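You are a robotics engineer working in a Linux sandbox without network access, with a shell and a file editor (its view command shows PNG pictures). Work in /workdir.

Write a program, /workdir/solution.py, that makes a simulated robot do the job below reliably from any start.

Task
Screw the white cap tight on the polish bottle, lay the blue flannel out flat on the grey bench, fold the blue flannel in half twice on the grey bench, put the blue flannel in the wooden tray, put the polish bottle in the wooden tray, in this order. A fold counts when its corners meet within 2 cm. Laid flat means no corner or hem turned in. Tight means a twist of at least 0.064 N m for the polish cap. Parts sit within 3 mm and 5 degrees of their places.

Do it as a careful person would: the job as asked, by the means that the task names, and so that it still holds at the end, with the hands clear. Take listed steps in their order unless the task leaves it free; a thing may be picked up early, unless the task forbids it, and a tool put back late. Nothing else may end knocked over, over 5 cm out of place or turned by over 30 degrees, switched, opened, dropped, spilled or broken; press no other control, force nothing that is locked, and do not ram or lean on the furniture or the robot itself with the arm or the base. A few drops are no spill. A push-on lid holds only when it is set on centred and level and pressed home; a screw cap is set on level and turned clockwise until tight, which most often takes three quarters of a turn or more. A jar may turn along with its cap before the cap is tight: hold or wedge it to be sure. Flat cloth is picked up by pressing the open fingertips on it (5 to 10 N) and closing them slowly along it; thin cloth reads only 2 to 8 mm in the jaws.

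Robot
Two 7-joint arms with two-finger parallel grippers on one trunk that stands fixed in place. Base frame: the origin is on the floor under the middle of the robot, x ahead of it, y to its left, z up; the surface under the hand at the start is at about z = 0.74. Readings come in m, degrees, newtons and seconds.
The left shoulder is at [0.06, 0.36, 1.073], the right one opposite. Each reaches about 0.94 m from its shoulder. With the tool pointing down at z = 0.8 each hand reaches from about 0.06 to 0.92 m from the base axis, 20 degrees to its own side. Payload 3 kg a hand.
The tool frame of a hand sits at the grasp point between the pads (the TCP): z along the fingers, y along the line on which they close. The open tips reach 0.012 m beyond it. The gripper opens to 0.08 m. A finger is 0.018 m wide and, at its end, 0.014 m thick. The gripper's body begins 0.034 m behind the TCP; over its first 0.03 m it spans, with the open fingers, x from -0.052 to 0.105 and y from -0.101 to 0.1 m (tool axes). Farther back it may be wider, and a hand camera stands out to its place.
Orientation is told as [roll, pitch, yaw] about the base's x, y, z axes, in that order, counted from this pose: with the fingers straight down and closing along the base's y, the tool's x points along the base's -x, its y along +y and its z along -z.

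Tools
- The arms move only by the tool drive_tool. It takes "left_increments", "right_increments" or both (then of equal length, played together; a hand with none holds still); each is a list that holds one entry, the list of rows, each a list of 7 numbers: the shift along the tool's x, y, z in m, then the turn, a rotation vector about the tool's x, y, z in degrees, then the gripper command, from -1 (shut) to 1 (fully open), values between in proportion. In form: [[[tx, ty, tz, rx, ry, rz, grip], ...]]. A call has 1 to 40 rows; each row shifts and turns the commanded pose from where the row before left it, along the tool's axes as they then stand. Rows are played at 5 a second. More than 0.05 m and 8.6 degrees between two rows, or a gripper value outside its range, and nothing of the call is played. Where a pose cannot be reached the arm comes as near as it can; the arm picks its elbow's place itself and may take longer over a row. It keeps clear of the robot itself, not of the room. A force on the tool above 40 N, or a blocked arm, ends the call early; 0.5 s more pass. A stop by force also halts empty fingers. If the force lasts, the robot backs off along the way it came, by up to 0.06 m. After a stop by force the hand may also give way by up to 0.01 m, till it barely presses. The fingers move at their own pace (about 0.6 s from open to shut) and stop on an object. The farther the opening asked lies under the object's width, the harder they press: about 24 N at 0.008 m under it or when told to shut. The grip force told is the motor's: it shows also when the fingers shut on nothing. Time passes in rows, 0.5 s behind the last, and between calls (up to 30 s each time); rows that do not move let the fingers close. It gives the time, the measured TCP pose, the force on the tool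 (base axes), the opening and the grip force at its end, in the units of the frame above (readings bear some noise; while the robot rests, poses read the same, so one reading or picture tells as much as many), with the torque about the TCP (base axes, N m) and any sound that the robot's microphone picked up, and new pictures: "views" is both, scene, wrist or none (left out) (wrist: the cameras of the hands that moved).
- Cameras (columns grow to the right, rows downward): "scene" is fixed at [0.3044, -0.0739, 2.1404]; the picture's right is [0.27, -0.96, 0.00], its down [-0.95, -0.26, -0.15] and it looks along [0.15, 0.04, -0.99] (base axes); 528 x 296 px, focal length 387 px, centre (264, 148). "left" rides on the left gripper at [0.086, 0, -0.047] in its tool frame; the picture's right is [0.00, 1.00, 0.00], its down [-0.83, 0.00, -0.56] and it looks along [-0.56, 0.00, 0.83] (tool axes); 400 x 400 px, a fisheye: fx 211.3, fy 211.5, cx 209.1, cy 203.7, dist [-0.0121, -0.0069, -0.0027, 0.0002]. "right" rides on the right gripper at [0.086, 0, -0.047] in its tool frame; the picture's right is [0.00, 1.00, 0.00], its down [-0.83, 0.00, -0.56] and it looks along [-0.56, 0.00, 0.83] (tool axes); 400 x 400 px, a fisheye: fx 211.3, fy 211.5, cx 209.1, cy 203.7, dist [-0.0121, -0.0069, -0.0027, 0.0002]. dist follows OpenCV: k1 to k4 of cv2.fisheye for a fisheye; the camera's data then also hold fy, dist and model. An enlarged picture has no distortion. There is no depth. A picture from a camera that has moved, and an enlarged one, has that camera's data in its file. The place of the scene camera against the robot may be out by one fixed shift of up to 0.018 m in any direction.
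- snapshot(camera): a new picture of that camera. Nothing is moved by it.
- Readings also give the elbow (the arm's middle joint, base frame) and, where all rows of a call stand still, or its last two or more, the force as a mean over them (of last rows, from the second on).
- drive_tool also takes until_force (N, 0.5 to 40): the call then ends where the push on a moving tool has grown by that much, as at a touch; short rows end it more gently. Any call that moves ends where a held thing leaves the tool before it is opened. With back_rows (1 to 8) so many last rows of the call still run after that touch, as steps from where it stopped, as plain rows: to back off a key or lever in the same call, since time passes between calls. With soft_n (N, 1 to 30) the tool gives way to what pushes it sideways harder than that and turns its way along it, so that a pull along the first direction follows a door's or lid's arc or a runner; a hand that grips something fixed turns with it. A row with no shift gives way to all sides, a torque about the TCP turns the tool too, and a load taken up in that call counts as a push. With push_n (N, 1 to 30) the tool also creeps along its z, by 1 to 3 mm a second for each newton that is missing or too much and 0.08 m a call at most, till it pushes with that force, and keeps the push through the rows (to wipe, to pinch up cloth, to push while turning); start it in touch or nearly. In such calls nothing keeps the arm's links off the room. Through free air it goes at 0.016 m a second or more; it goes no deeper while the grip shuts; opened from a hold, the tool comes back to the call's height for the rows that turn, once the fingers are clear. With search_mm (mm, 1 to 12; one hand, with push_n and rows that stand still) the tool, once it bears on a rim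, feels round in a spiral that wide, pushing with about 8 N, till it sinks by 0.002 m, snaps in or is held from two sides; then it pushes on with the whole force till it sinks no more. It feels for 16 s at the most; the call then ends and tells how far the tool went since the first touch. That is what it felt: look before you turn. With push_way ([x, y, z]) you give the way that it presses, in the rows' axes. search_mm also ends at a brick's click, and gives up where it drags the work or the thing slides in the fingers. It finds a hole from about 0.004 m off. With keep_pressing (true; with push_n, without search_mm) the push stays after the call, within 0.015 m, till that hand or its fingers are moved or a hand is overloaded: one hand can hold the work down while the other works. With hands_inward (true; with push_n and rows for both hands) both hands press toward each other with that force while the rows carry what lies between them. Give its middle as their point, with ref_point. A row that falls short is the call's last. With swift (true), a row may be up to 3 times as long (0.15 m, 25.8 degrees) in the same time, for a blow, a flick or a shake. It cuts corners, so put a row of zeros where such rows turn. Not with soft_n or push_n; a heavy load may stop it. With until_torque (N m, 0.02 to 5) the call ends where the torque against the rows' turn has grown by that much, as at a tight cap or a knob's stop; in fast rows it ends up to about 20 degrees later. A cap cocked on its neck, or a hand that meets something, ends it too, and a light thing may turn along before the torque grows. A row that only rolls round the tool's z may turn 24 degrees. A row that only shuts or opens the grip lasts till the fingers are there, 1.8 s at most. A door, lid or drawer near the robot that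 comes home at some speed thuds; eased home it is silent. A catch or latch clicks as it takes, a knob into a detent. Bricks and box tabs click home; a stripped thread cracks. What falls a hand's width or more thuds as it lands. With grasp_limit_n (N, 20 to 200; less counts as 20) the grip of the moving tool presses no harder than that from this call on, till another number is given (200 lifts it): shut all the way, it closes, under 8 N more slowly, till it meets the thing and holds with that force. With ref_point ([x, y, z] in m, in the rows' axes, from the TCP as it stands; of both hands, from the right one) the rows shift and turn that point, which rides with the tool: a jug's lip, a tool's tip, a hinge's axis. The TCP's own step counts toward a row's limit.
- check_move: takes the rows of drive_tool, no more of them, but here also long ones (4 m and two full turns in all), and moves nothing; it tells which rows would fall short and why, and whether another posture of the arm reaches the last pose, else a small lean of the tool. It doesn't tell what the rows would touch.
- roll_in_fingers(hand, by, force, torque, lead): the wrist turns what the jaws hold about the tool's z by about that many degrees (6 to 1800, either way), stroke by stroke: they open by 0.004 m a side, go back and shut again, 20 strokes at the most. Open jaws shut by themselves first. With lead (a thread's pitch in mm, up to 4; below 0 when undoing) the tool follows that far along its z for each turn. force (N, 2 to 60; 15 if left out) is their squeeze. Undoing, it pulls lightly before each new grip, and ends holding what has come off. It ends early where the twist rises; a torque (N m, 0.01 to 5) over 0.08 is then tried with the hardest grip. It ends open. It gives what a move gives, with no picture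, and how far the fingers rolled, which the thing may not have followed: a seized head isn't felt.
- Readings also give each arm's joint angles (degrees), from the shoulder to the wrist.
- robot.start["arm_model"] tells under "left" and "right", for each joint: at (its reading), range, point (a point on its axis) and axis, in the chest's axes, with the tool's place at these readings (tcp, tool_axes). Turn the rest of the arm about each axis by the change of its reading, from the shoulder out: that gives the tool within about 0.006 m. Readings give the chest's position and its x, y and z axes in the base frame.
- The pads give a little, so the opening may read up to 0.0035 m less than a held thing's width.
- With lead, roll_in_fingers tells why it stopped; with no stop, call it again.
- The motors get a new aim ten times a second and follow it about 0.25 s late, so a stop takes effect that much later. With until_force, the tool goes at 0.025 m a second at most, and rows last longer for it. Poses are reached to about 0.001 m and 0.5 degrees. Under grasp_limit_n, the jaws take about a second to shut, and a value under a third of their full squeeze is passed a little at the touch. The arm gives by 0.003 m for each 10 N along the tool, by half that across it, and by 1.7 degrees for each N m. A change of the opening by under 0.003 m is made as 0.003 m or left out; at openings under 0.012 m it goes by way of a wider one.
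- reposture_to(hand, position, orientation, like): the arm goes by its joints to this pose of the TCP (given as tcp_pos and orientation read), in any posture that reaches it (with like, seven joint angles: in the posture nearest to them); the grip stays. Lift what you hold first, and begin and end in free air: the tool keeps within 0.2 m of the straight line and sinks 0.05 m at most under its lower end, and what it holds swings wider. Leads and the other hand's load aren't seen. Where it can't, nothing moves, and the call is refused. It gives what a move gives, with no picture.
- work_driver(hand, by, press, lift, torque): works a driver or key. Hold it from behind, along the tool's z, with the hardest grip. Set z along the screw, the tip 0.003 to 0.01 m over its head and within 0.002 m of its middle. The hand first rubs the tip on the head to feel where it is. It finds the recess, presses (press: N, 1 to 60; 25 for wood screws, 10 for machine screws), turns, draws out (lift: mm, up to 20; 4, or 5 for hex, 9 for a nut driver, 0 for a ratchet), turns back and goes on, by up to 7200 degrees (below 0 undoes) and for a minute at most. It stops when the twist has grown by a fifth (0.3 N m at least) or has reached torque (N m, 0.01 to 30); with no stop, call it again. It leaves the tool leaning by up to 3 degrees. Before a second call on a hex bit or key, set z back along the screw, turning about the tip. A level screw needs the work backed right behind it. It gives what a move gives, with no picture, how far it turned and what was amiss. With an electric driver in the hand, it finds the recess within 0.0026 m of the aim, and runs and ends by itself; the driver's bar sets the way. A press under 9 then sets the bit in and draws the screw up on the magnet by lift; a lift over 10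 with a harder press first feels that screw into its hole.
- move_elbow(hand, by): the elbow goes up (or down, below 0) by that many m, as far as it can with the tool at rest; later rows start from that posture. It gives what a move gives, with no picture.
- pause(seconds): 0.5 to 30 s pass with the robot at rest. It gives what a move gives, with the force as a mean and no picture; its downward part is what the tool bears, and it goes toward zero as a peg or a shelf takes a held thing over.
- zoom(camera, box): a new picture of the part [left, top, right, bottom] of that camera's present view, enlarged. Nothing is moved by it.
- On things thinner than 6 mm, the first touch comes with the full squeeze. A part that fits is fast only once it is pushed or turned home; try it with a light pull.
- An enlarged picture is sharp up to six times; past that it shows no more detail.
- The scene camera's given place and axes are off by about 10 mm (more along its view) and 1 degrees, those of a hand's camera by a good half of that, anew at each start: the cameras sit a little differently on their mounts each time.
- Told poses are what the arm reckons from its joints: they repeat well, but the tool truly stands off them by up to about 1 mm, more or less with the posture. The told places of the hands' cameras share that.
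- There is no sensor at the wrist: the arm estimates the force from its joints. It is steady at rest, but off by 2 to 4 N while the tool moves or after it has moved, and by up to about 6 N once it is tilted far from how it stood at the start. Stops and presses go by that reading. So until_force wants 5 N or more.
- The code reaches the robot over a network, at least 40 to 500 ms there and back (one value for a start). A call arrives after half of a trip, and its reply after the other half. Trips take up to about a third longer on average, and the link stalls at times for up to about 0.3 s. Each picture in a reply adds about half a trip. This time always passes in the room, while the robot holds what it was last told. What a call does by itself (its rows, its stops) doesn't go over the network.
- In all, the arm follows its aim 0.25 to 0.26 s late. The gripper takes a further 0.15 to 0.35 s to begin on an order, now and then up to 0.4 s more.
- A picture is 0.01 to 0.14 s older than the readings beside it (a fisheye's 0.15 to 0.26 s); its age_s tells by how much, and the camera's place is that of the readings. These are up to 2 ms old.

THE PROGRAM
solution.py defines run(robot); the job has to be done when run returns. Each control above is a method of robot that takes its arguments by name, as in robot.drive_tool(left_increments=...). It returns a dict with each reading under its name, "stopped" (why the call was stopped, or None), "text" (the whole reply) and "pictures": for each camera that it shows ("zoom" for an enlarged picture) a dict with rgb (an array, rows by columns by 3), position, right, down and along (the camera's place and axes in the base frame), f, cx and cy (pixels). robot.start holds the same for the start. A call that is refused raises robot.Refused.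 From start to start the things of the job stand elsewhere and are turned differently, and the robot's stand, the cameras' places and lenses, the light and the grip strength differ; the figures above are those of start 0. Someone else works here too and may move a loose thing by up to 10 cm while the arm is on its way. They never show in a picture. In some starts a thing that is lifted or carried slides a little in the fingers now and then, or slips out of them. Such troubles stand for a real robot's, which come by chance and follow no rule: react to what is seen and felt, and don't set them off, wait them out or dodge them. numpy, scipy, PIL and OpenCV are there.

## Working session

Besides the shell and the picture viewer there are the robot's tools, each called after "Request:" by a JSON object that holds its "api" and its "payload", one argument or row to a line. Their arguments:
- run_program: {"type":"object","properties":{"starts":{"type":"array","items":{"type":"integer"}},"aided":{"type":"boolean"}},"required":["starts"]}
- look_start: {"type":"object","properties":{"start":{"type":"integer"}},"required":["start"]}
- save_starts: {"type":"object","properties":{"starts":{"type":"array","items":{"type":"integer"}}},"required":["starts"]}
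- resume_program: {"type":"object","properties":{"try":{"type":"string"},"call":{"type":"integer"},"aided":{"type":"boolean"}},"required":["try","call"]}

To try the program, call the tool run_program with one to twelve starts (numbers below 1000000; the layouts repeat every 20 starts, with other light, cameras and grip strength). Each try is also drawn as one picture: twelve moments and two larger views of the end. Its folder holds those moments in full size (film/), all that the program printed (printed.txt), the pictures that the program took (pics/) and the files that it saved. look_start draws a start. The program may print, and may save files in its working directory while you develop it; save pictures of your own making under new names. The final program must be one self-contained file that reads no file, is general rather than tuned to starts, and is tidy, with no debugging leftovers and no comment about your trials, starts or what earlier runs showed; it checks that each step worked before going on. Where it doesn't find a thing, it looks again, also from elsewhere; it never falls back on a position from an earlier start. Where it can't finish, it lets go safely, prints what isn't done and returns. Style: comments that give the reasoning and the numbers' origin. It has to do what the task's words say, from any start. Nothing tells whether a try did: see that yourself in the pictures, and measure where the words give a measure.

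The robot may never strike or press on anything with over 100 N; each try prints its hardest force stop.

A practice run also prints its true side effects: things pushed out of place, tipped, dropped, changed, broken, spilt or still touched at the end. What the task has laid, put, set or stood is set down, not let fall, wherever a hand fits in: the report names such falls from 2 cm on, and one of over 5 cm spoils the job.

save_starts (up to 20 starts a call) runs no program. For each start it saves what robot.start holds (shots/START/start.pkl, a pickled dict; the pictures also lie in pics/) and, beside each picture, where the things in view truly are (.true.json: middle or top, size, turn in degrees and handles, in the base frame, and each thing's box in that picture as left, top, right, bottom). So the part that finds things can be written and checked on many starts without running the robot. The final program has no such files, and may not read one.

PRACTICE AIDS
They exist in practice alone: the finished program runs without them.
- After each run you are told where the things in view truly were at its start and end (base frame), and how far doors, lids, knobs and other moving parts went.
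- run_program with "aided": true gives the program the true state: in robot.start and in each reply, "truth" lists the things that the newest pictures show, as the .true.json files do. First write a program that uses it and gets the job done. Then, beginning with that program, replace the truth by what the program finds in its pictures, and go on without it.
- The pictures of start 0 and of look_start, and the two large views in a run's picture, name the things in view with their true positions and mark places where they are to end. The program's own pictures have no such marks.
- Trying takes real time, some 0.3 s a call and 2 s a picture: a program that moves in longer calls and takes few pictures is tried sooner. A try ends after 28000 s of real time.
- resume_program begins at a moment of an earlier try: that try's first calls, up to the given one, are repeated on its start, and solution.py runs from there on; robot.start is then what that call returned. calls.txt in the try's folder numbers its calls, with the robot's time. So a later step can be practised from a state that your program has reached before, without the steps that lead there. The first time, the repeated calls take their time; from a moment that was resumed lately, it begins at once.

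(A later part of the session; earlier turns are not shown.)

```bash
cd /workdir && cat src/a_motion.py src/f_job.py dev/hook.py dev/box.py dev/exp.py
```

```text
from contextlib import suppress

import cv2
import numpy as np
from scipy.ndimage import gaussian_filter1d
from scipy.optimize import least_squares
from scipy.spatial.transform import Rotation

LEFT, RIGHT = HANDS = ("left", "right")
SIDE = {LEFT: 1, RIGHT: -1}
OTHER = {LEFT: RIGHT, RIGHT: LEFT}
SHOULDER = {h: np.array([0.06, 0.36 * SIDE[h], 1.073]) for h in HANDS}
BENCH = 0.74            # height of the bench top
TIPS = 0.012            # the fingertips reach this far beyond the TCP
CLEAR = 0.88            # TCP height at which the tips pass over all loose things
PARK = {LEFT: (0.36, 0.62), RIGHT: (0.38, -0.68)}       # where a hand is out of the other's way


class Failed(Exception):
    """A step could not be done; the text says which."""


class Blocked(Failed):
    """A move ended early."""


# ---------------------------------------------------------------- geometry

def unit(v):
    return np.asarray(v, float) / np.linalg.norm(v)


def bearing(v):
    return float(np.degrees(np.arctan2(v[1], v[0])))


def heading(angle):
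    return np.array([np.cos(np.radians(angle)), np.sin(np.radians(angle))])


def leftward(v):
    return np.array([-v[1], v[0]])


def wrap(angle):
    return (angle + 180) % 360 - 180


def unwrapped(angle, near):
    return near + wrap(angle - near)


def pose(xy, z, yaw, lean=(0, 0)):
    """A hand's pose: TCP, yaw (not wrapped, so it tells the way the wrist is wound) and
    lean (level direction in which the fingers point, times their angle from straight down)."""
    return np.array([xy[0], xy[1], z, yaw, lean[0], lean[1]], float)


def moved(q, by=(0, 0), up=0.0, z=None, yaw=None, lean=None):
    return pose(q[:2] + by, q[2] + up if z is None else z,
                q[3] if yaw is None else yaw, q[4:] if lean is None else lean)


def tool_axes(q):
    turn = (Rotation.from_rotvec([q[5], -q[4], 0], degrees=True)
            * Rotation.from_euler("z", q[3], degrees=True))
    return turn.as_matrix() @ np.diag([-1.0, 1.0, -1.0])


def outward(hand, xy):
    return unit(np.asarray(xy)[:2] - SHOULDER[hand][:2])


def within_wrist(hand, xy, yaw, margin=12):
    """The nearest yaw that the last joint allows. It turns from -209 to 119 degrees, counted
    from the arm's direction."""
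    middle = bearing(outward(hand, xy)) - 45 * SIDE[hand]
    return min(max(yaw, middle - 164 + margin), middle + 164 - margin)


def yaw_fits(hand, xy, yaw, margin=12):
    return within_wrist(hand, xy, yaw, margin) == yaw


def stretch(hand, q):
    """From the shoulder to the wrist's middle, which by the arm model lies 0.21 m behind
    the TCP and 0.088 m beside the tool's axis."""
    axis = tool_axes(q)[:, 2]
    arm = q[:3] - 0.21 * axis - SHOULDER[hand]
    along = arm @ axis
    return np.hypot(along, np.linalg.norm(arm - along * axis) - 0.088)


def in_reach(hand, q, spare=0.008):
    """The elbow's range lets the wrist be 0.213 to 0.719 m from the shoulder."""
    return 0.213 + 2 * spare <= stretch(hand, q) <= 0.719 - spare


def reaching(hand, q, most=45, way=None):
    """The pose, leaned just so far that the arm reaches it; None if `most` degrees won't do."""
    if way is None:
        way = outward(hand, q) * (1 if stretch(hand, q) > 0.4 else -1)
    for angle in range(most + 1):
        leaned = moved(q, lean=q[4:] + angle * way)
        if in_reach(hand, leaned):
            return leaned
    return None


def kept_over(q, height):
    """The pose, raised so far that the gripper's body and camera stay above this height."""
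    corners = np.array([[x, y, z] for x, side, z in ((-0.052, 0.03, -0.034), (-0.032, 0.1, -0.034),
                                                     (0.032, 0.1, -0.034), (0.11, 0.02, -0.04))
                        for y in (-side, side)])
    return moved(q, z=max(q[2], height - (corners @ tool_axes(q)[2]).min()))


def handier(*places):
    """The hand with the most reach to spare at these places on the bench."""
    return max(HANDS, key=lambda h: min(0.253 - abs(stretch(h, pose(xy, 0.8, 0)) - 0.466) for xy in places))


# ---------------------------------------------------------------- motion

class Arms:
    """Drives the hands through way points: a pose, (pose, opening) or (None, opening).
    A pose that is too far or too near for the arm is leaned into its reach."""

    def __init__(self, robot):
        self.robot = robot
        self.pose, self.width, self.joints = {}, {}, {}
        self.note(robot.start)
        self.opening = {h: 0.0 if robot.start[h + "_grasp_force"] > 3 else min(0.08, self.width[h])
                        for h in HANDS}

    def note(self, reply):
        self.reply = reply
        for hand in HANDS:
            if hand + "_tcp_pos" not in reply:
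                continue
            tcp = np.array(reply[hand + "_tcp_pos"])
            turn = Rotation.from_euler("xyz", reply[hand + "_orientation"], degrees=True)
            fingers = turn.apply([0, 0, -1.0])
            level = max(np.hypot(*fingers[:2]), 1e-9)
            lean = fingers[:2] / level * np.degrees(np.arctan2(level, -fingers[2]))
            upright = Rotation.from_rotvec([lean[1], -lean[0], 0], degrees=True).inv() * turn
            self.joints[hand] = reply[hand + "_joint angles"]
            wound = bearing(outward(hand, tcp)) + SIDE[hand] * self.joints[hand][6]
            yaw = unwrapped(upright.as_rotvec(degrees=True)[2], wound)
            self.pose[hand] = pose(tcp, tcp[2], yaw, lean)
            self.width[hand] = reply[hand + "_width"]
        return reply

    def rows(self, paths, step, turn):
        here = {h: self.pose[h] for h in paths}
        opening = dict(self.opening)
        rows = {h: [] for h in paths}
        for k in range(max(map(len, paths.values()))):
            way = {}
            for hand, path in paths.items():
                point = path[min(k, len(path) - 1)]
                goal, width = point if isinstance(point, tuple) else (point, None)
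                leaned = None if goal is None else reaching(hand, goal)
                way[hand] = np.zeros(6) if goal is None else (goal if leaned is None else leaned) - here[hand]
                opening[hand] = opening[hand] if width is None else width
            count = int(np.ceil(max(1, *(max(np.linalg.norm(w[:3]) / step, np.linalg.norm(w[3:]) / turn)
                                         for w in way.values()))))
            for hand in paths:
                for _ in range(count):
                    axes = tool_axes(here[hand])
                    here[hand] = here[hand] + way[hand] / count
                    spin = Rotation.from_matrix(axes.T @ tool_axes(here[hand])).as_rotvec(degrees=True)
                    shift = axes.T @ way[hand][:3] / count
                    rows[hand].append([float(v) for v in (*shift, *spin, opening[hand] / 0.04 - 1)])
        return rows

    def can(self, paths):
        """Whether the arms reach the whole way without meeting each other or the trunk."""
        rows = self.rows(paths, 0.1, 20)
        reply = self.robot.check_move(**{h + "_increments": [r[:40]] for h, r in rows.items()})
        return "short" not in reply["text"]

    def go(self, paths, step=0.045, turn=7.5, look=False, **options):
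        """True if the way was gone to its end."""
        rows = self.rows(paths, step, turn)
        if look:
            # still rows let the arm settle, as the picture is up to 0.26 s older than the readings
            rows = {h: r + [[0.0] * 6 + r[-1][6:]] * 3 for h, r in rows.items()}
        count = len(next(iter(rows.values())))
        for first in range(0, count, 40):
            part = {h + "_increments": [r[first:first + 40]] for h, r in rows.items()}
            if look and first + 40 >= count:
                part["views"] = "wrist"
            try:
                reply = self.note(self.robot.drive_tool(**part, **options))
            except self.robot.Refused as refusal:
                raise Blocked(f"a move was refused: {refusal}")
            for hand in paths:
                self.opening[hand] = (rows[hand][first:first + 40][-1][6] + 1) * 0.04
            if reply["stopped"] or "out of reach" in reply["text"]:
                return False
        return True

    def must(self, paths, **options):
        if not self.go(paths, **options):
            raise Blocked(self.reply["stopped"] or "a pose was out of reach")

    def unwind(self, hand):
        """The arm can wind joint 1 up against joint 3 till it loses reach; this takes that back."""
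        here, joints = self.pose[hand], self.joints[hand]
        if abs(joints[2]) > 55:
            turn = Rotation.from_matrix(tool_axes(here) @ np.diag([-1.0, 1.0, -1.0]))
            like = [-SIDE[hand] * bearing(outward(hand, here)), 0, 0, joints[3], 0, 70, joints[6]]
            with suppress(self.robot.Refused):
                self.note(self.robot.reposture_to(hand=hand, position=here[:3].tolist(), like=like,
                                                  orientation=turn.as_euler("xyz", degrees=True).tolist()))

    def part(self):
        """Arms that have come too close to each other may only move apart."""
        away = unit((self.pose[LEFT] - self.pose[RIGHT])[:2])
        for way in (away, np.array([0, 1.0])):
            self.go({h: [moved(self.pose[h], 0.025 * SIDE[h] * way, up=0.01)] for h in HANDS}, step=0.012)

    def park(self, hand):
        for _ in range(4):
            here = self.pose[hand]
            if np.linalg.norm(here[:2] - PARK[hand]) < 0.02:
                return
            yaw = here[3] if yaw_fits(hand, PARK[hand], here[3], 25) else 0
            up = moved(here, (0, 0.02 * SIDE[hand]), z=max(here[2], CLEAR + 0.05))
            if self.go({hand: [up, pose(PARK[hand], 1.0, yaw)]}, turn=8.4):
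                self.unwind(hand)
                return
            self.part()
        raise Blocked("an arm cannot get out of the way")


# ---------------------------------------------------------------- the job

def run(robot):
    arms = Arms(robot)
    eyes = Eyes(arms)
    undone = ["screw the cap on", "lay the flannel flat", "fold the flannel twice",
              "put the flannel in the tray", "put the bottle in the tray"]
    try:
        site = Site(eyes)
        print('cal', {h: _r(1000 * e, 1) for h, e in eyes.error.items()}, eyes.white, 'site', site.front, site.left, _r(site.tray.middle), bearing(site.tray.along))  # DEV
        flannel = Flannel(arms, eyes, site)
        bottle = Bottle(arms, eyes, site, flannel)
        bottle.close()
        undone.pop(0)
        bottle.stand_aside()
        sheet = flannel.spread_and_fold()
        del undone[:2]
        outline = flannel.into_tray(sheet)
        undone.pop(0)
        bottle.into_tray(outline)
        undone.pop(0)
    except Failed as trouble:
        print("FAILED", trouble)
    for hand in HANDS:
        arms.go({hand: [(moved(arms.pose[hand], z=max(arms.pose[hand][2], 0.95)), 0.08)]})
    if undone:
        print("Not done:", "; ".join(undone))

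import time as _time, pickle as _pickle, os as _os, sys as _sys
_L=[]; _D=[]; TRUTH={}
def print(*a):
    _L.append(" ".join(str(x) for x in a)); open("log.txt","w").write("\n".join(_L)+"\n")
def _r(v,n=3): return np.round(np.asarray(v,float),n).tolist()
def _see(r):
    for t in r.get('truth') or []: TRUTH[t['name']]=t
def cloth(tag=''):
    f=TRUTH.get('blue flannel')
    if not f: return None
    C=np.array(f['own_corners'])
    print('S',tag,C.tolist(),f['lies_open'],f['top_z'],'sides',[round(float(np.linalg.norm(C[i]-C[(i+1)%4])),3) for i in range(4)]); return C
def things(tag):
    c,b=TRUTH.get('polish cap'),TRUTH.get('polish bottle')
    if c and b: print('T',tag,'cap',c['centre'],c['tilt'],'bot',b['centre'],b['tilt'],'rel',(c['yaw']-b['yaw'])%360)
def keep(tag,*things):
    _D.append((tag,things,dict(TRUTH))); _pickle.dump(_D,open('keep.pkl','wb'))
class Spy:
    def __init__(s,robot): s.r=robot; s.start=robot.start; s.Refused=robot.Refused; s.n=0; s.t=robot.start.get('time_s',0); _see(robot.start)
    def __getattr__(s,name):
        def call(**kw):
            t0=_time.time(); r=getattr(s.r,name)(**kw); s.n+=1; _see(r)
            for k,p in (r.get('pictures') or {}).items(): cv2.imwrite('c%03d_%s.jpg'%(s.n,k),p['rgb'][:,:,::-1],[1,92])
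            f=_sys._getframe(1)
            while f.f_code.co_name in('go','must','can','note'): f=f.f_back
            tag='%d %s:%s'%(s.n,f.f_code.co_name,f.f_lineno)
            ex=' | '.join(l for l in r['text'].split('\n') if not l.startswith(('left_','right_','chest','time_s','left joints','right joints','stopped','stops so far')))
            if name=='check_move': print(tag,'check',ex[:200])
            elif 'time_s' in r and 'left_tcp_pos' in r:
                hs=[h for h in HANDS if h+'_increments' in kw or kw.get('hand')==h] or HANDS
                print(tag,'t%.0f+%.1f(%.0f)'%(r['time_s'],r['time_s']-s.t,_time.time()-t0),*['%s%s%s w%.1f F%s q%s'%(h[0],_r(r[h+'_tcp_pos']),np.round(r[h+'_orientation']).astype(int).tolist(),1000*r[h+'_width'],np.round(r[h+'_contact_force']).astype(int).tolist(),np.round(r[h+'_joint angles']).astype(int).tolist()) for h in hs],(r['stopped'] or '')[:110],ex[:220]); s.t=r['time_s']
            return r
        return call
import re as _re
START=int((_re.findall(r"start(\d+)",_os.getcwd()) or [0])[-1])
def RUN(): return int(_re.findall(r"(\d+)_start",_os.getcwd())[-1]) if '_start' in _os.getcwd() else int(_os.environ.get('N',48))
V=dict(zhang=0.82,zedge=0.78,zdrag=0.765,span=0.044,over=-0.005,tilt=3,inset=0.024,sinset=0.022,slean=14,clean=0,zrel=0.775,inward=-0.001,short=0.009,pitch=0,wipe=0.763,tspan=0.034)
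_run=run
def sandbox(robot,log):
    """log: the 'cal' line (and the '# mount' error) of the try that is resumed"""
    robot=Spy(robot); arms=Arms(robot); eyes=Eyes(arms)
    eyes.error={LEFT:np.array(log[0])*1e-3,RIGHT:np.array(log[1])*1e-3}; eyes.white={LEFT:np.array(log[2]),RIGHT:np.array(log[3])}
    s=Site.__new__(Site); s.eyes=eyes; s.pictures={}; s.front=log[4]; s.tray=Tray(log[5],log[6]); s.left=s.tray.right-0.02
    return arms,eyes,s,Flannel(arms,eyes,s)
L290=([-1.0,2.9,-3.3,3.3,-1.0,-3.9],[-9.3,-3.0,4.7,2.4,-3.3,0.5],[0.0132,-0.0419],[-0.0011,-0.0221],0.26,(0.544,-0.04),-3)
def report(F,tag):
    sheet=Sheet(F.look()); cloth(tag); print('# sheet', _r([sheet.length, sheet.width, sheet.dent]), _r(sheet.gaps), _r(sheet.corners)); return sheet
L960=([-2.9,4.6,-1.2,0.7,-0.8,-2.7],[3.4,-3.6,0.0,-1.0,-3.1,-4.1],[0.015,-0.0435],[-0.0188,-0.030],0.311,(0.634,-0.013),-12.65)
L961=([3.7,0.4,-2.3,-7.6,0.1,5.3],[1.7,1.4,-1.2,2.3,-5.6,9.4],[0.1119,-0.1136],[0.0421,-0.0911],0.313,(0.621,0.022),2.38)
def run(robot): _run(Spy(robot))
```

```bash
cd /workdir && cat src/b_vision.py src/c_eyes.py
```

```text
# ---------------------------------------------------------------- cameras

def project(picture, points):
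    ray = np.asarray(points, float) - picture["position"]
    x, y, z = ray @ picture["right"], ray @ picture["down"], ray @ picture["along"]
    if picture.get("model") == "fisheye":
        radius = np.hypot(x, y) + 1e-12
        angle = np.arctan2(radius, z)
        scale = angle * np.polyval([*picture["dist"][::-1], 1], angle ** 2) / radius
    else:
        scale = 1 / np.maximum(z, 1e-6)
    return np.stack([picture["cx"] + picture["f"] * x * scale,
                     picture["cy"] + picture.get("fy", picture["f"]) * y * scale], -1)


def remounted(picture, error):
    """The picture with its camera shifted and turned by the mount's error, given in tool axes."""
    axes, change = picture["tool"], error - picture.get("error", 0)
    turn = Rotation.from_rotvec(axes @ change[3:]).as_matrix()
    return dict(picture, error=error, position=picture["position"] + axes @ change[:3],
                **{name: turn @ picture[name] for name in ("right", "down", "along")})


def find_pads(pictures, tcp):
    """The last picture, a point on each open pad, and the pixels at which these show.

    The pads are the only thing that is dark in pictures from different places. The point is where
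    a pad's end meets its innermost bulge, at (0.0065, +-0.0368, 0.011) in the tool frame."""
    axes = pictures[-1]["tool"]
    grey = np.max([p["rgb"].mean(2) / np.median(p["rgb"][100:300, 100:300]) for p in pictures], 0)
    grey = cv2.GaussianBlur(grey, (0, 0), 0.7)
    seen = []
    for side in (-1, 1):
        corner = project(pictures[-1], tcp + axes @ [0, side * 0.043, 0.003]).astype(int) - 45
        patch = cv2.resize(grey[corner[1]:corner[1] + 90, corner[0]:corner[0] + 90], None,
                           fx=4, fy=4, interpolation=cv2.INTER_CUBIC)
        dark = patch < 0.52 * np.percentile(patch, 4) + 0.48 * np.median(patch)
        dark = cv2.morphologyEx(dark.astype("u1"), cv2.MORPH_OPEN, disc(25))
        _, labels, stats, middles = cv2.connectedComponentsWithStats(dark)
        weight = stats[1:, cv2.CC_STAT_AREA] / (1 + ((middles[1:] - 180) ** 2).sum(1) / 100 ** 2)
        if len(weight) == 0:
            return None
        rows, columns = np.nonzero(labels == 1 + np.argmax(weight))
        if not 8000 < len(rows) < 30000:        # a pad covers about 28 x 42 px, here 4 times enlarged
            return None
        end = np.percentile(rows, 2)
        bulge = np.percentile(columns[rows < end + 104], 50 - 48 * side)
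        seen.append(corner + (np.array([bulge, end]) + 0.5) / 4 - 0.5)
    marks = tcp + np.array([[0.0065, -0.0368, 0.011], [0.0065, 0.0368, 0.011]]) @ axes.T
    return pictures[-1], marks, np.array(seen)


def fit_mount(pads, views=()):
    """The mount's error that best explains where the pads show and, in `views`, the same points
    on the bench as (picture, places). Returns it with the points' true places and the misfit."""
    spread = np.repeat([0.005, 0.009], 3)       # of the mounts: half the scene camera's, in m and radians
    known = [(pads[0], pads[1], pads[2])] if pads else []
    shown = [(picture, project(picture, on_bench(places))) for picture, places in views]

    def misfit(x):
        off = [(project(remounted(p, x[:6]), marks) - seen) / 0.7 for p, marks, seen in known]
        off += [(project(remounted(p, x[:6]), on_bench(x[6:])) - seen) / 0.4 for p, seen in shown]
        return np.concatenate([x[:6] / spread] + [part.ravel() for part in off])

    fit = least_squares(misfit, np.append(np.zeros(6), views[0][1] if views else []), x_scale=0.005)
    return fit.x[:6], fit.x[6:].reshape(-1, 2), fit.cost


def on_bench(places, z=BENCH + 0.002):
    places = np.reshape(places, (-1, 2))
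    return np.c_[places, np.full(len(places), z)]


def disc(size):
    return cv2.getStructuringElement(cv2.MORPH_ELLIPSE, (size, size))


class Plan:
    """A picture redrawn as seen from straight above, true to scale at one height."""

    def __init__(self, pictures, middle, half, z=BENCH + 0.002, grain=0.001, below=0.25):
        self.grain, self.z = grain, z
        self.origin = np.asarray(middle, float)[:2] - half
        size = np.round(2 * np.broadcast_to(half, 2) / grain).astype(int)
        self.xy = self.place(np.stack(np.meshgrid(np.arange(size[0]), np.arange(size[1])), -1))
        points = np.dstack([self.xy, np.full(self.xy.shape[:2], z)])
        self.rgb = np.zeros((size[1], size[0], 3), "f4")
        self.seen = np.zeros((size[1], size[0]), bool)
        for picture in pictures:
            pixel = project(picture, points).astype("f4")
            height, width = picture["rgb"].shape[:2]
            inside = (pixel > 1).all(-1) & (pixel < [width - 2, height - 2]).all(-1)
            inside &= open_view(picture, points, below)
            rgb = cv2.remap(picture["rgb"], pixel[..., 0], pixel[..., 1], cv2.INTER_CUBIC)
            self.rgb[inside] = rgb[inside]
            self.seen |= inside

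    def place(self, pixel):
        return self.origin + (np.asarray(pixel) + 0.5) * self.grain

    def tint(self, white):
        """Logarithms of red and of blue over green, less those of the grey bench."""
        return tints(cv2.GaussianBlur(self.rgb, (0, 0), 0.8)) - white

    def outlines(self, mask):
        """The outlines of a mask's blobs in the base frame, the largest first."""
        found = cv2.findContours(mask.astype("u1"), cv2.RETR_EXTERNAL, cv2.CHAIN_APPROX_NONE)[0]
        return [self.place(c[:, 0]) for c in sorted(found, key=cv2.contourArea, reverse=True)]


def open_view(picture, points, below=0.25):
    """Which points lie within the lens's circle and short of the fingers, whose tips show
    14 degrees (a slope of 0.25) below its axis."""
    ray = points - picture["position"]
    along = ray @ picture["along"]
    return (along > 0.59 * np.linalg.norm(ray, axis=-1)) & (ray @ picture["down"] < below * along)


def tints(rgb):
    level = np.log(np.asarray(rgb, "f4") + 8)
    return level[..., [0, 2]] - level[..., [1]]


def area(outline):
    return cv2.contourArea(np.asarray(outline, "f4"))


# ---------------------------------------------------------------- the flannel in pictures

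def blue_mask(plan, white):
    """The flannel is 0.75 bluer than red, so its edge lies at half that; the sheen on its
    ridges brings it down to 0.2. Teal things are no bluer than they are green."""
    tint = plan.tint(white)
    blueness = (tint[..., 1] - tint[..., 0]) * (plan.seen & (tint[..., 1] > 0.04))
    sheen = cv2.erode((blueness > 0.18).astype("u1"), disc(5))
    return cv2.morphologyEx((blueness > 0.38) | sheen, cv2.MORPH_CLOSE, disc(3))


def flannel_outline(plan, white):
    """The outline of the largest blue patch, a point each millimetre, counter-clockwise."""
    found = plan.outlines(blue_mask(plan, white))
    if not found or area(found[0]) < 0.02 ** 2:
        return None
    line = gaussian_filter1d(found[0], 1.0, axis=0, mode="wrap")
    if cv2.contourArea(line.astype("f4"), True) < 0:
        line = line[::-1]
    line = np.vstack([line, line[:1]])
    length = np.append(0, np.cumsum(np.linalg.norm(np.diff(line, axis=0), axis=1)))
    steps = np.arange(0, length[-1], 0.001)
    return np.stack([np.interp(steps, length, line[:, k]) for k in (0, 1)], 1)


BLUNT = 3.0      # the flaw from which a bend no longer passes for a corner


class Corner:
    """A corner of an outline: tip, way (unit bisector, inward), angle, index on the outline,
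    and flaw: about 1 or less for a cut corner lying flat, more for the rounded bend of a fold."""

    def __init__(self, outline, index):
        hems, bend = [], 0
        for side in (-1, 1):
            hem = outline[(index + side * np.arange(4, 25)) % len(outline)]
            middle = hem.mean(0)
            along, across = np.linalg.svd(hem - middle)[2]
            hems.append((middle, along * np.sign(along @ (middle - outline[index]))))
            bend = max(bend, np.abs((hem - middle) @ across).max())
        (a, along_a), (b, along_b) = hems
        self.tip = a + along_a * np.linalg.lstsq(np.c_[along_a, -along_b], b - a, rcond=None)[0][0]
        self.way = unit(along_a + along_b)
        self.angle = np.degrees(np.arccos(np.clip(along_a @ along_b, -1, 1)))
        self.index = index
        blunt = np.linalg.norm(outline - self.tip, axis=1).min()
        self.flaw = abs(self.angle - 90) / 25 + bend / 0.001 + max(0, blunt - 0.002) / 0.002


def inner_angles(outline, arm):
    """The angle at each point of an outline, between the points `arm` millimetres to either side."""
    back, ahead = np.roll(outline, arm, 0) - outline, np.roll(outline, -arm, 0) - outline
    cross = ahead[:, 0] * back[:, 1] - ahead[:, 1] * back[:, 0]
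    return np.degrees(np.arctan2(cross, (back * ahead).sum(1))) % 360


def corners_of(outline, arm=12, widest=135):
    """Where the outline bends outward by more than 45 degrees within `arm` millimetres."""
    angle = inner_angles(outline, arm)
    sharpest = np.min([np.roll(angle, k) for k in range(-arm, arm + 1)], 0)
    return [Corner(outline, i) for i in np.nonzero((angle < widest) & (angle == sharpest))[0]]


def holds_on(outline, point):
    """The places to pinch: corners, blunt bends, under which a corner is often tucked, and
    the place nearest to a point."""
    found = [c for c in corners_of(outline) if c.flaw < BLUNT]
    nearest = np.linalg.norm(outline - point, axis=1).argmin()
    for bend in corners_of(outline, 40) + [Corner(outline, nearest)]:
        tip = outline[bend.index]
        if all(np.linalg.norm(c.tip - tip) > 0.035 for c in found):
            bend.tip, bend.flaw = tip, BLUNT
            bend.way = leftward(unit(outline[(bend.index + 25) % len(outline)] - outline[bend.index - 25]))
            found.append(bend)
    return found


class Sheet:
    """Straight lines through the four sides of an outline. Their `corners` come in the order
    near left, near right, far right, far left; `gaps` tells how far the cloth stays off each,
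    `points` its angle there, and `dent` how far it strays from the lines elsewhere."""

    def __init__(self, outline):
        box = cv2.boxPoints(cv2.minAreaRect(outline.astype("f4"))).astype(float)
        box = box[np.argsort([(bearing(p - box.mean(0)) - 90) % 360 for p in box])]
        sides = np.roll(box, -1, 0) - box
        depths = np.array([(outline - a) @ leftward(unit(side)) for a, side in zip(box, sides)])
        normals, offsets = [], []
        for k, (a, side) in enumerate(zip(box, sides)):
            hem = outline[(depths.argmin(0) == k) & (np.abs((outline - a) @ side / (side @ side) - 0.5) < 0.38)]
            line = [*unit(side), *a]
            if len(hem) > 20:
                line = cv2.fitLine((1000 * hem).astype("f4"), cv2.DIST_HUBER, 0, 0.01, 0.01).ravel() / [1, 1, 1000, 1000]
            normals.append(leftward(line[:2]))
            offsets.append(normals[-1] @ line[2:])
        normals, offsets = np.array(normals), np.array(offsets)
        self.place(np.array([np.linalg.lstsq(normals[[k - 1, k]], offsets[[k - 1, k]], rcond=None)[0]
                             for k in range(4)]))
        to_corners = np.linalg.norm(outline[:, None] - self.corners, axis=-1)
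        self.gaps = to_corners.min(0)
        self.points = np.array([inner_angles(outline, 7)[near].min() for near in (to_corners < self.gaps + 0.002).T])
        self.dent = np.abs(outline @ normals.T - offsets).min(1)[to_corners.min(1) > 0.05].max(initial=0)
        self.outline = outline

    def place(self, corners):
        self.corners, self.middle = corners, corners.mean(0)
        lengthwise = (corners[2] + corners[3] - corners[0] - corners[1]) / 2
        self.ahead, self.length = unit(lengthwise), np.linalg.norm(lengthwise)
        self.left = leftward(self.ahead)
        self.width = (corners[0] + corners[3] - corners[1] - corners[2]) @ self.left / 2


def edge_along(outline, point, way):
    """Where the outline is met on going from `point` along `way`, over a fingertip's width."""
    ahead, aside = ((outline - point) @ np.c_[way, leftward(way)]).T
    met = ahead[(np.abs(aside) < 0.008) & (ahead > 0)]
    if len(met) == 0:
        raise Failed("an edge of the flannel is not to be seen")
    return point + way * np.median(met[met < met.min() + 0.015])


# ---------------------------------------------------------------- the hard things in pictures

TRAY = np.array([0.32, 0.235])      # outside; its rim is 0.025 high and 0.005 thick
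RIM, FLOOR = BENCH + 0.025, BENCH + 0.005
CAP_RADIUS, CAP_HEIGHT = 0.0125, 0.017
NECK = BENCH + 0.1055               # the white insert in the bottle's mouth, 0.0165 across
CAPPED = BENCH + 0.108              # the top of the cap once it is screwed down
BOTTLE_RADIUS = 0.021


def grey_mask(plan, white):
    """The bare bench: no tint, and neither much darker nor much lighter than most of it."""
    level = cv2.GaussianBlur(plan.rgb.mean(2), (0, 0), 0.8)
    plain = plan.seen & (np.abs(plan.tint(white)).max(2) < 0.07)
    usual = np.percentile(level[plain], 60) if plain.any() else 1
    return plain & (level > 0.55 * usual) & (level < 1.35 * usual)


def front_edge(picture, white):
    """The x of the bench's front edge, where the largest grey patch ends toward the robot.
    About 0.007 m of that patch is the slab's front face."""
    plan = Plan([picture], (0.42, picture["position"][1]), (0.27, 0.2), z=BENCH, grain=0.002)
    grey = cv2.morphologyEx(grey_mask(plan, white).astype("u1"), cv2.MORPH_OPEN, disc(9))
    _, labels, stats, _ = cv2.connectedComponentsWithStats(grey)
    bench = labels == 1 + np.argmax(stats[1:, cv2.CC_STAT_AREA])
    return 0.007 + plan.origin[0] + plan.grain * np.median(bench.argmax(1)[bench.any(1)])


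class Tray:
    """`along` points down its length, away from the robot, and `across` to its left."""

    def __init__(self, middle, yaw):
        self.middle, self.along, self.across = np.array(middle), heading(yaw), heading(yaw + 90)
        self.right = self.at(0, -TRAY[1] / 2)[1] - TRAY[0] / 2 * abs(self.along[1])

    def at(self, along, across):
        return self.middle + along * self.along + across * self.across

    def local(self, points):
        return (np.asarray(points) - self.middle) @ np.c_[self.along, self.across]

    def outside(self, points):
        return (np.abs(self.local(points)) - TRAY / 2).max(-1)


def find_tray(picture, white):
    """Fits the tray's outline to a dark brown patch: red 0.37 over green, where the light
    wood of the next bench has 0.17. The flannel may lie in it."""
    plan = Plan([picture], (0.7, picture["position"][1]), (0.38, 0.5), z=RIM, grain=0.002)
    tint = plan.tint(white)
    brown = plan.seen & (tint[..., 0] > 0.24) & (tint[..., 1] < -0.1)
    inner = cv2.erode(plan.seen.astype("u1"), disc(7))
    for outline in plan.outlines(cv2.morphologyEx(brown.astype("u1"), cv2.MORPH_CLOSE, disc(3)))[:3]:
        column, row = ((outline - plan.origin) / plan.grain).astype(int).T
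        edge = outline[inner[row, column] > 0]
        middle, _, yaw = cv2.minAreaRect(outline.astype("f4"))
        if len(edge) < 150:
            continue
        fit = least_squares(lambda p: Tray(p[:2], p[2]).outside(edge) + 0.001, [*middle, (yaw + 45) % 90 - 45],
                            loss="cauchy", f_scale=0.004, x_scale=[0.01, 0.01, 3])
        tray = Tray(fit.x[:2], fit.x[2])
        on_rim = tray.local(edge[np.abs(fit.fun) < 0.008])
        if len(on_rim) > 0.5 * len(edge) and np.all(np.ptp(on_rim, axis=0) > (0.1, 0.21)):
            return tray
    return None


def white_discs(picture, white, middle, half, z, radius):
    """Middles of white discs of this radius at this height, the clearest first. A third of
    the rim may be faint, since a cap's white wall adjoins its top on the camera's side."""
    plan = Plan([picture], middle, half, z, 0.0005 if half < 0.08 else 0.001, below=0.42)
    level = cv2.GaussianBlur(np.log(np.maximum(plan.rgb[..., 2], 0) + 8), (0, 0), 0.7)
    ways = heading(np.arange(0, 360, 15)).T

    def ring(image, size):
        return np.array([cv2.warpAffine(image, np.c_[np.eye(2), -way * size / plan.grain], image.shape[::-1])
                         for way in ways])

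    score = np.sort(ring(level, radius - 0.003) - ring(level, radius + 0.003), 0)[8]
    plain = (plan.seen & (np.abs(plan.tint(white)).max(2) < 0.12)).astype("f4")
    score *= (ring(plain, radius / 2).mean(0) > 0.8) & (ring(plan.seen.astype("f4"), radius + 0.004).min(0) > 0.9)
    steps = ring(level, radius - 0.001) - ring(level, radius + 0.001)
    near = int(0.007 / plan.grain)
    peaks = np.argwhere((score > 0.1) & (score == cv2.dilate(score, disc(3 * near | 1))))
    found = []
    for row, column in sorted(peaks, key=lambda p: -score[tuple(p)]):
        part = np.s_[row - near:row + near + 1, column - near:column + near + 1]
        free = ways @ unit(plan.xy[row, column] - picture["position"][:2]) > -0.3
        fit = np.tanh(steps[free][(np.s_[:], *part)] / 0.3).mean(0)
        weight = np.maximum(fit - 0.85 * fit.max(), 1e-6)
        found.append(np.average(plan.xy[part].reshape(-1, 2), 0, weight.ravel()))
    return found


def colours_round(picture, xy, radius, z):
    ring = on_bench(xy + radius * heading(np.arange(0, 360, 15)).T, z)
    pixel = project(picture, ring).astype("f4")[None]
    return cv2.remap(picture["rgb"], pixel[..., 0], pixel[..., 1], cv2.INTER_LINEAR)[0]


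def amber(tint):
    """The bottle is 1.0 redder than blue; the tray has 0.6."""
    return (tint[..., 0] - tint[..., 1] > 0.72) & (tint[..., 1] < -0.25)


def find_bottles(picture, white, middle, half, capped, floor=BENCH):
    """The bottle is a white top over an amber shoulder."""
    z, radius = (CAPPED, CAP_RADIUS) if capped else (NECK, 0.0082)
    for xy in white_discs(picture, white, middle, half, z + floor - BENCH, radius):
        if amber(tints(colours_round(picture, xy, 0.017, floor + 0.075)) - white).mean() > 0.5:
            yield xy


class Cap:
    """A spot that may be the cap. Seen from straight above it is `upright` if it is a full disc.
    On its side it is a block, 0.017 m long in the direction `axis`; open end up it is hollow."""

    def __init__(self, outline, plan, lighter, brown):
        box = cv2.boxPoints(cv2.minAreaRect(1000 * outline.astype("f4"))).astype(float) / 1000
        short, long = sorted(np.diff(box[:3], axis=0), key=np.linalg.norm)
        self.xy, self.sides = box.mean(0), np.linalg.norm([short, long], axis=1)
        away = np.linalg.norm(plan.xy - self.xy, axis=-1)
        middle, rim = np.median(lighter[away < 0.005]), np.percentile(lighter[abs(away - 0.011) < 0.0015], 60)
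        hollow = middle < 0.7 * rim
        self.axis = None if hollow or self.sides[0] > max(0.0205, 0.86 * self.sides[1]) else bearing(short)
        self.upright = not hollow and self.axis is None
        # The cap is 1.5 times as light as the bench and lies apart; the bottle's white top has amber by it.
        round_it = plan.seen & (abs(away - 0.025) < 0.007)
        self.likely = ((rim > 1.03 if hollow else middle > 1.4) and brown[away < 0.025].mean() < 0.04
                       and np.sum(abs(lighter[round_it] - 0.9) < 0.3) > 0.7 * round_it.sum())


def find_caps(picture, white, middle, half):
    """Untinted spots of the cap's size: light ones, and dark ones for its inside."""
    plan = Plan([picture], middle, half, BENCH + CAP_HEIGHT)
    if not plan.seen.any():
        return
    blue = np.where(plan.seen, plan.rgb[..., 2], np.median(plan.rgb[plan.seen, 2])).clip(0, 255).astype("u1")
    lighter = (cv2.GaussianBlur(blue, (0, 0), 0.8) + 8.0) / (cv2.medianBlur(blue, 61) + 8.0)
    tint = plan.tint(white)
    plain = plan.seen & (np.abs(tint).max(2) < 0.15)
    for mask in (lighter > 1.25, lighter < 0.75):
        for outline in plan.outlines(cv2.morphologyEx((plain & mask).astype("u1"), cv2.MORPH_CLOSE, disc(3))):
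            if 0.012 ** 2 < area(cv2.convexHull(outline.astype("f4"))) < 0.033 ** 2:
                cap = Cap(outline, plan, lighter, plan.seen & amber(tint))
                if cap.likely and 0.013 < cap.sides[0] and cap.sides[1] < 0.04:
                    yield cap

# ---------------------------------------------------------------- looking

SURVEY = 1.115          # TCP height from which a hand's camera takes in the whole flannel
HOVER = 0.86            # TCP height for a last look at a corner; the heap is up to 0.08 high


class Eyes:
    def __init__(self, arms):
        self.arms = arms
        self.error = {h: np.zeros(6) for h in HANDS}
        self.pads, self.white = dict.fromkeys(HANDS), {}

    def corrected(self, hand, picture):
        return remounted(dict(picture, tool=tool_axes(self.arms.pose[hand])), self.error[hand])

    def picture(self, hand):
        """The picture that came with the last move, or a new one."""
        reply = self.arms.reply
        if hand not in reply.get("pictures", {}):
            reply = self.arms.robot.snapshot(camera=hand)
        return self.corrected(hand, reply["pictures"][hand])

    def enlarged(self, hand, picture, middle, radius, z=BENCH):
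        ring = [[*(np.asarray(middle)[:2] + radius * heading(a)), z] for a in range(0, 360, 30)]
        pixels = project(picture, ring)
        size = int(np.clip(np.ptp(pixels, axis=0).max(), 66, 300))
        left, top = np.clip((pixels.min(0) + pixels.max(0) - size) / 2, 0, 400 - size).astype(int).tolist()
        reply = self.arms.robot.zoom(camera=hand, box=[left, top, left + size, top + size])
        return self.corrected(hand, reply["pictures"]["zoom"])

    def calibrate(self):
        """Finds each camera's true place and the bench's colour in it. Returns the last pictures."""
        taken = {h: [] for h in HANDS}
        # low enough for the pads to stand against the bench, and turned so that the background changes
        for x, y, z, yaw in [(0.44, 0.27, 0.97, 0), (0.40, 0.20, 0.95, -10), (0.42, 0.22, 0.95, 25),
                             (0.60, 0.30, 0.96, 35), (0.56, 0.20, 0.97, 5), (0.44, 0.20, 1.10, 0),
                             (0.62, 0.22, 0.95, 20), (0.38, 0.30, 0.95, 45), (0.44, 0.20, 1.10, 0)]:
            self.arms.must({h: [(pose((x, SIDE[h] * y - 0.05), z, -SIDE[h] * yaw), 0.08)] for h in HANDS},
                           look=True)
            for hand in HANDS:
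                taken[hand].append(self.picture(hand))
                pads = z > 1 and not self.pads[hand] and find_pads(taken[hand], self.arms.pose[hand][:3])
                if pads:
                    error, _, misfit = fit_mount(pads)
                    if misfit < 11:
                        self.pads[hand], self.error[hand] = pads, error
            if all(self.pads.values()):
                break
        pictures = {h: self.picture(h) for h in HANDS}
        for hand in HANDS:
            plan = Plan([pictures[hand]], (0.65, -0.15), (0.2, 0.35), grain=0.003)
            tint = plan.tint(0)[plan.seen]
            white = np.median(tint, 0)
            for width in (0.25, 0.15, 0.08):
                white = np.median(tint[np.abs(tint - white).max(1) < width], 0)
            self.white[hand] = white
        return pictures

    def survey(self, hand, middle, radius, yaw=None, aside=0.0, height=SURVEY):
        """Takes the hand's camera over a place. Returns its picture."""
        arms = self.arms
        arms.park(OTHER[hand])
        yaw = arms.pose[hand][3] if yaw is None else yaw
        while not yaw_fits(hand, middle, yaw, 30):
            yaw -= np.sign(yaw - bearing(outward(hand, middle))) * 10
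        # the camera rides 0.086 m behind the TCP and sees 20 degrees behind itself
        behind = max(min(0.06, radius), radius - 0.35 * (height - BENCH))
        goal = pose(middle + heading(yaw) * (0.086 - behind) + heading(yaw + 90) * aside, height, yaw)
        goal[0] = max(goal[0], 0.32)        # clear of the trunk
        while not in_reach(hand, goal):
            goal = moved(goal, 0.01 * outward(hand, goal) * (-1 if stretch(hand, goal) > 0.4 else 1))
        for _ in range(3):
            there = arms.go({hand: [moved(arms.pose[hand], z=max(CLEAR, arms.pose[hand][2])), goal]}, turn=8.4, look=True)
            if arms.pose[hand][2] > CLEAR + 0.04:
                arms.unwind(hand)
            if there:
                return self.picture(hand)
        raise Blocked("the camera cannot be taken there")


class Site:
    """The bench's `front` edge and the tray. The flannel is worked on to the right of y = `left`."""

    def __init__(self, eyes):
        self.eyes = eyes
        self.pictures = eyes.calibrate()
        self.front = np.mean([front_edge(self.pictures[h], eyes.white[h]) for h in HANDS])
        trays = [find_tray(self.pictures[h], eyes.white[h]) for h in HANDS]
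        self.tray = next(filter(None, trays), Tray((self.front + 0.3, 0), 0))
        self.look_at_tray()

    def look_at_tray(self):
        for shift in ((0, 0), (-0.05, 0.15), (-0.05, -0.15), (0, 0.3)):
            middle = self.tray.middle + shift
            hand = handier(middle)
            tray = find_tray(self.eyes.survey(hand, middle, 0.2, 0), self.eyes.white[hand])
            if tray:
                self.tray, self.left = tray, tray.right - 0.02
                return
        raise Failed("the tray is not to be seen")
```

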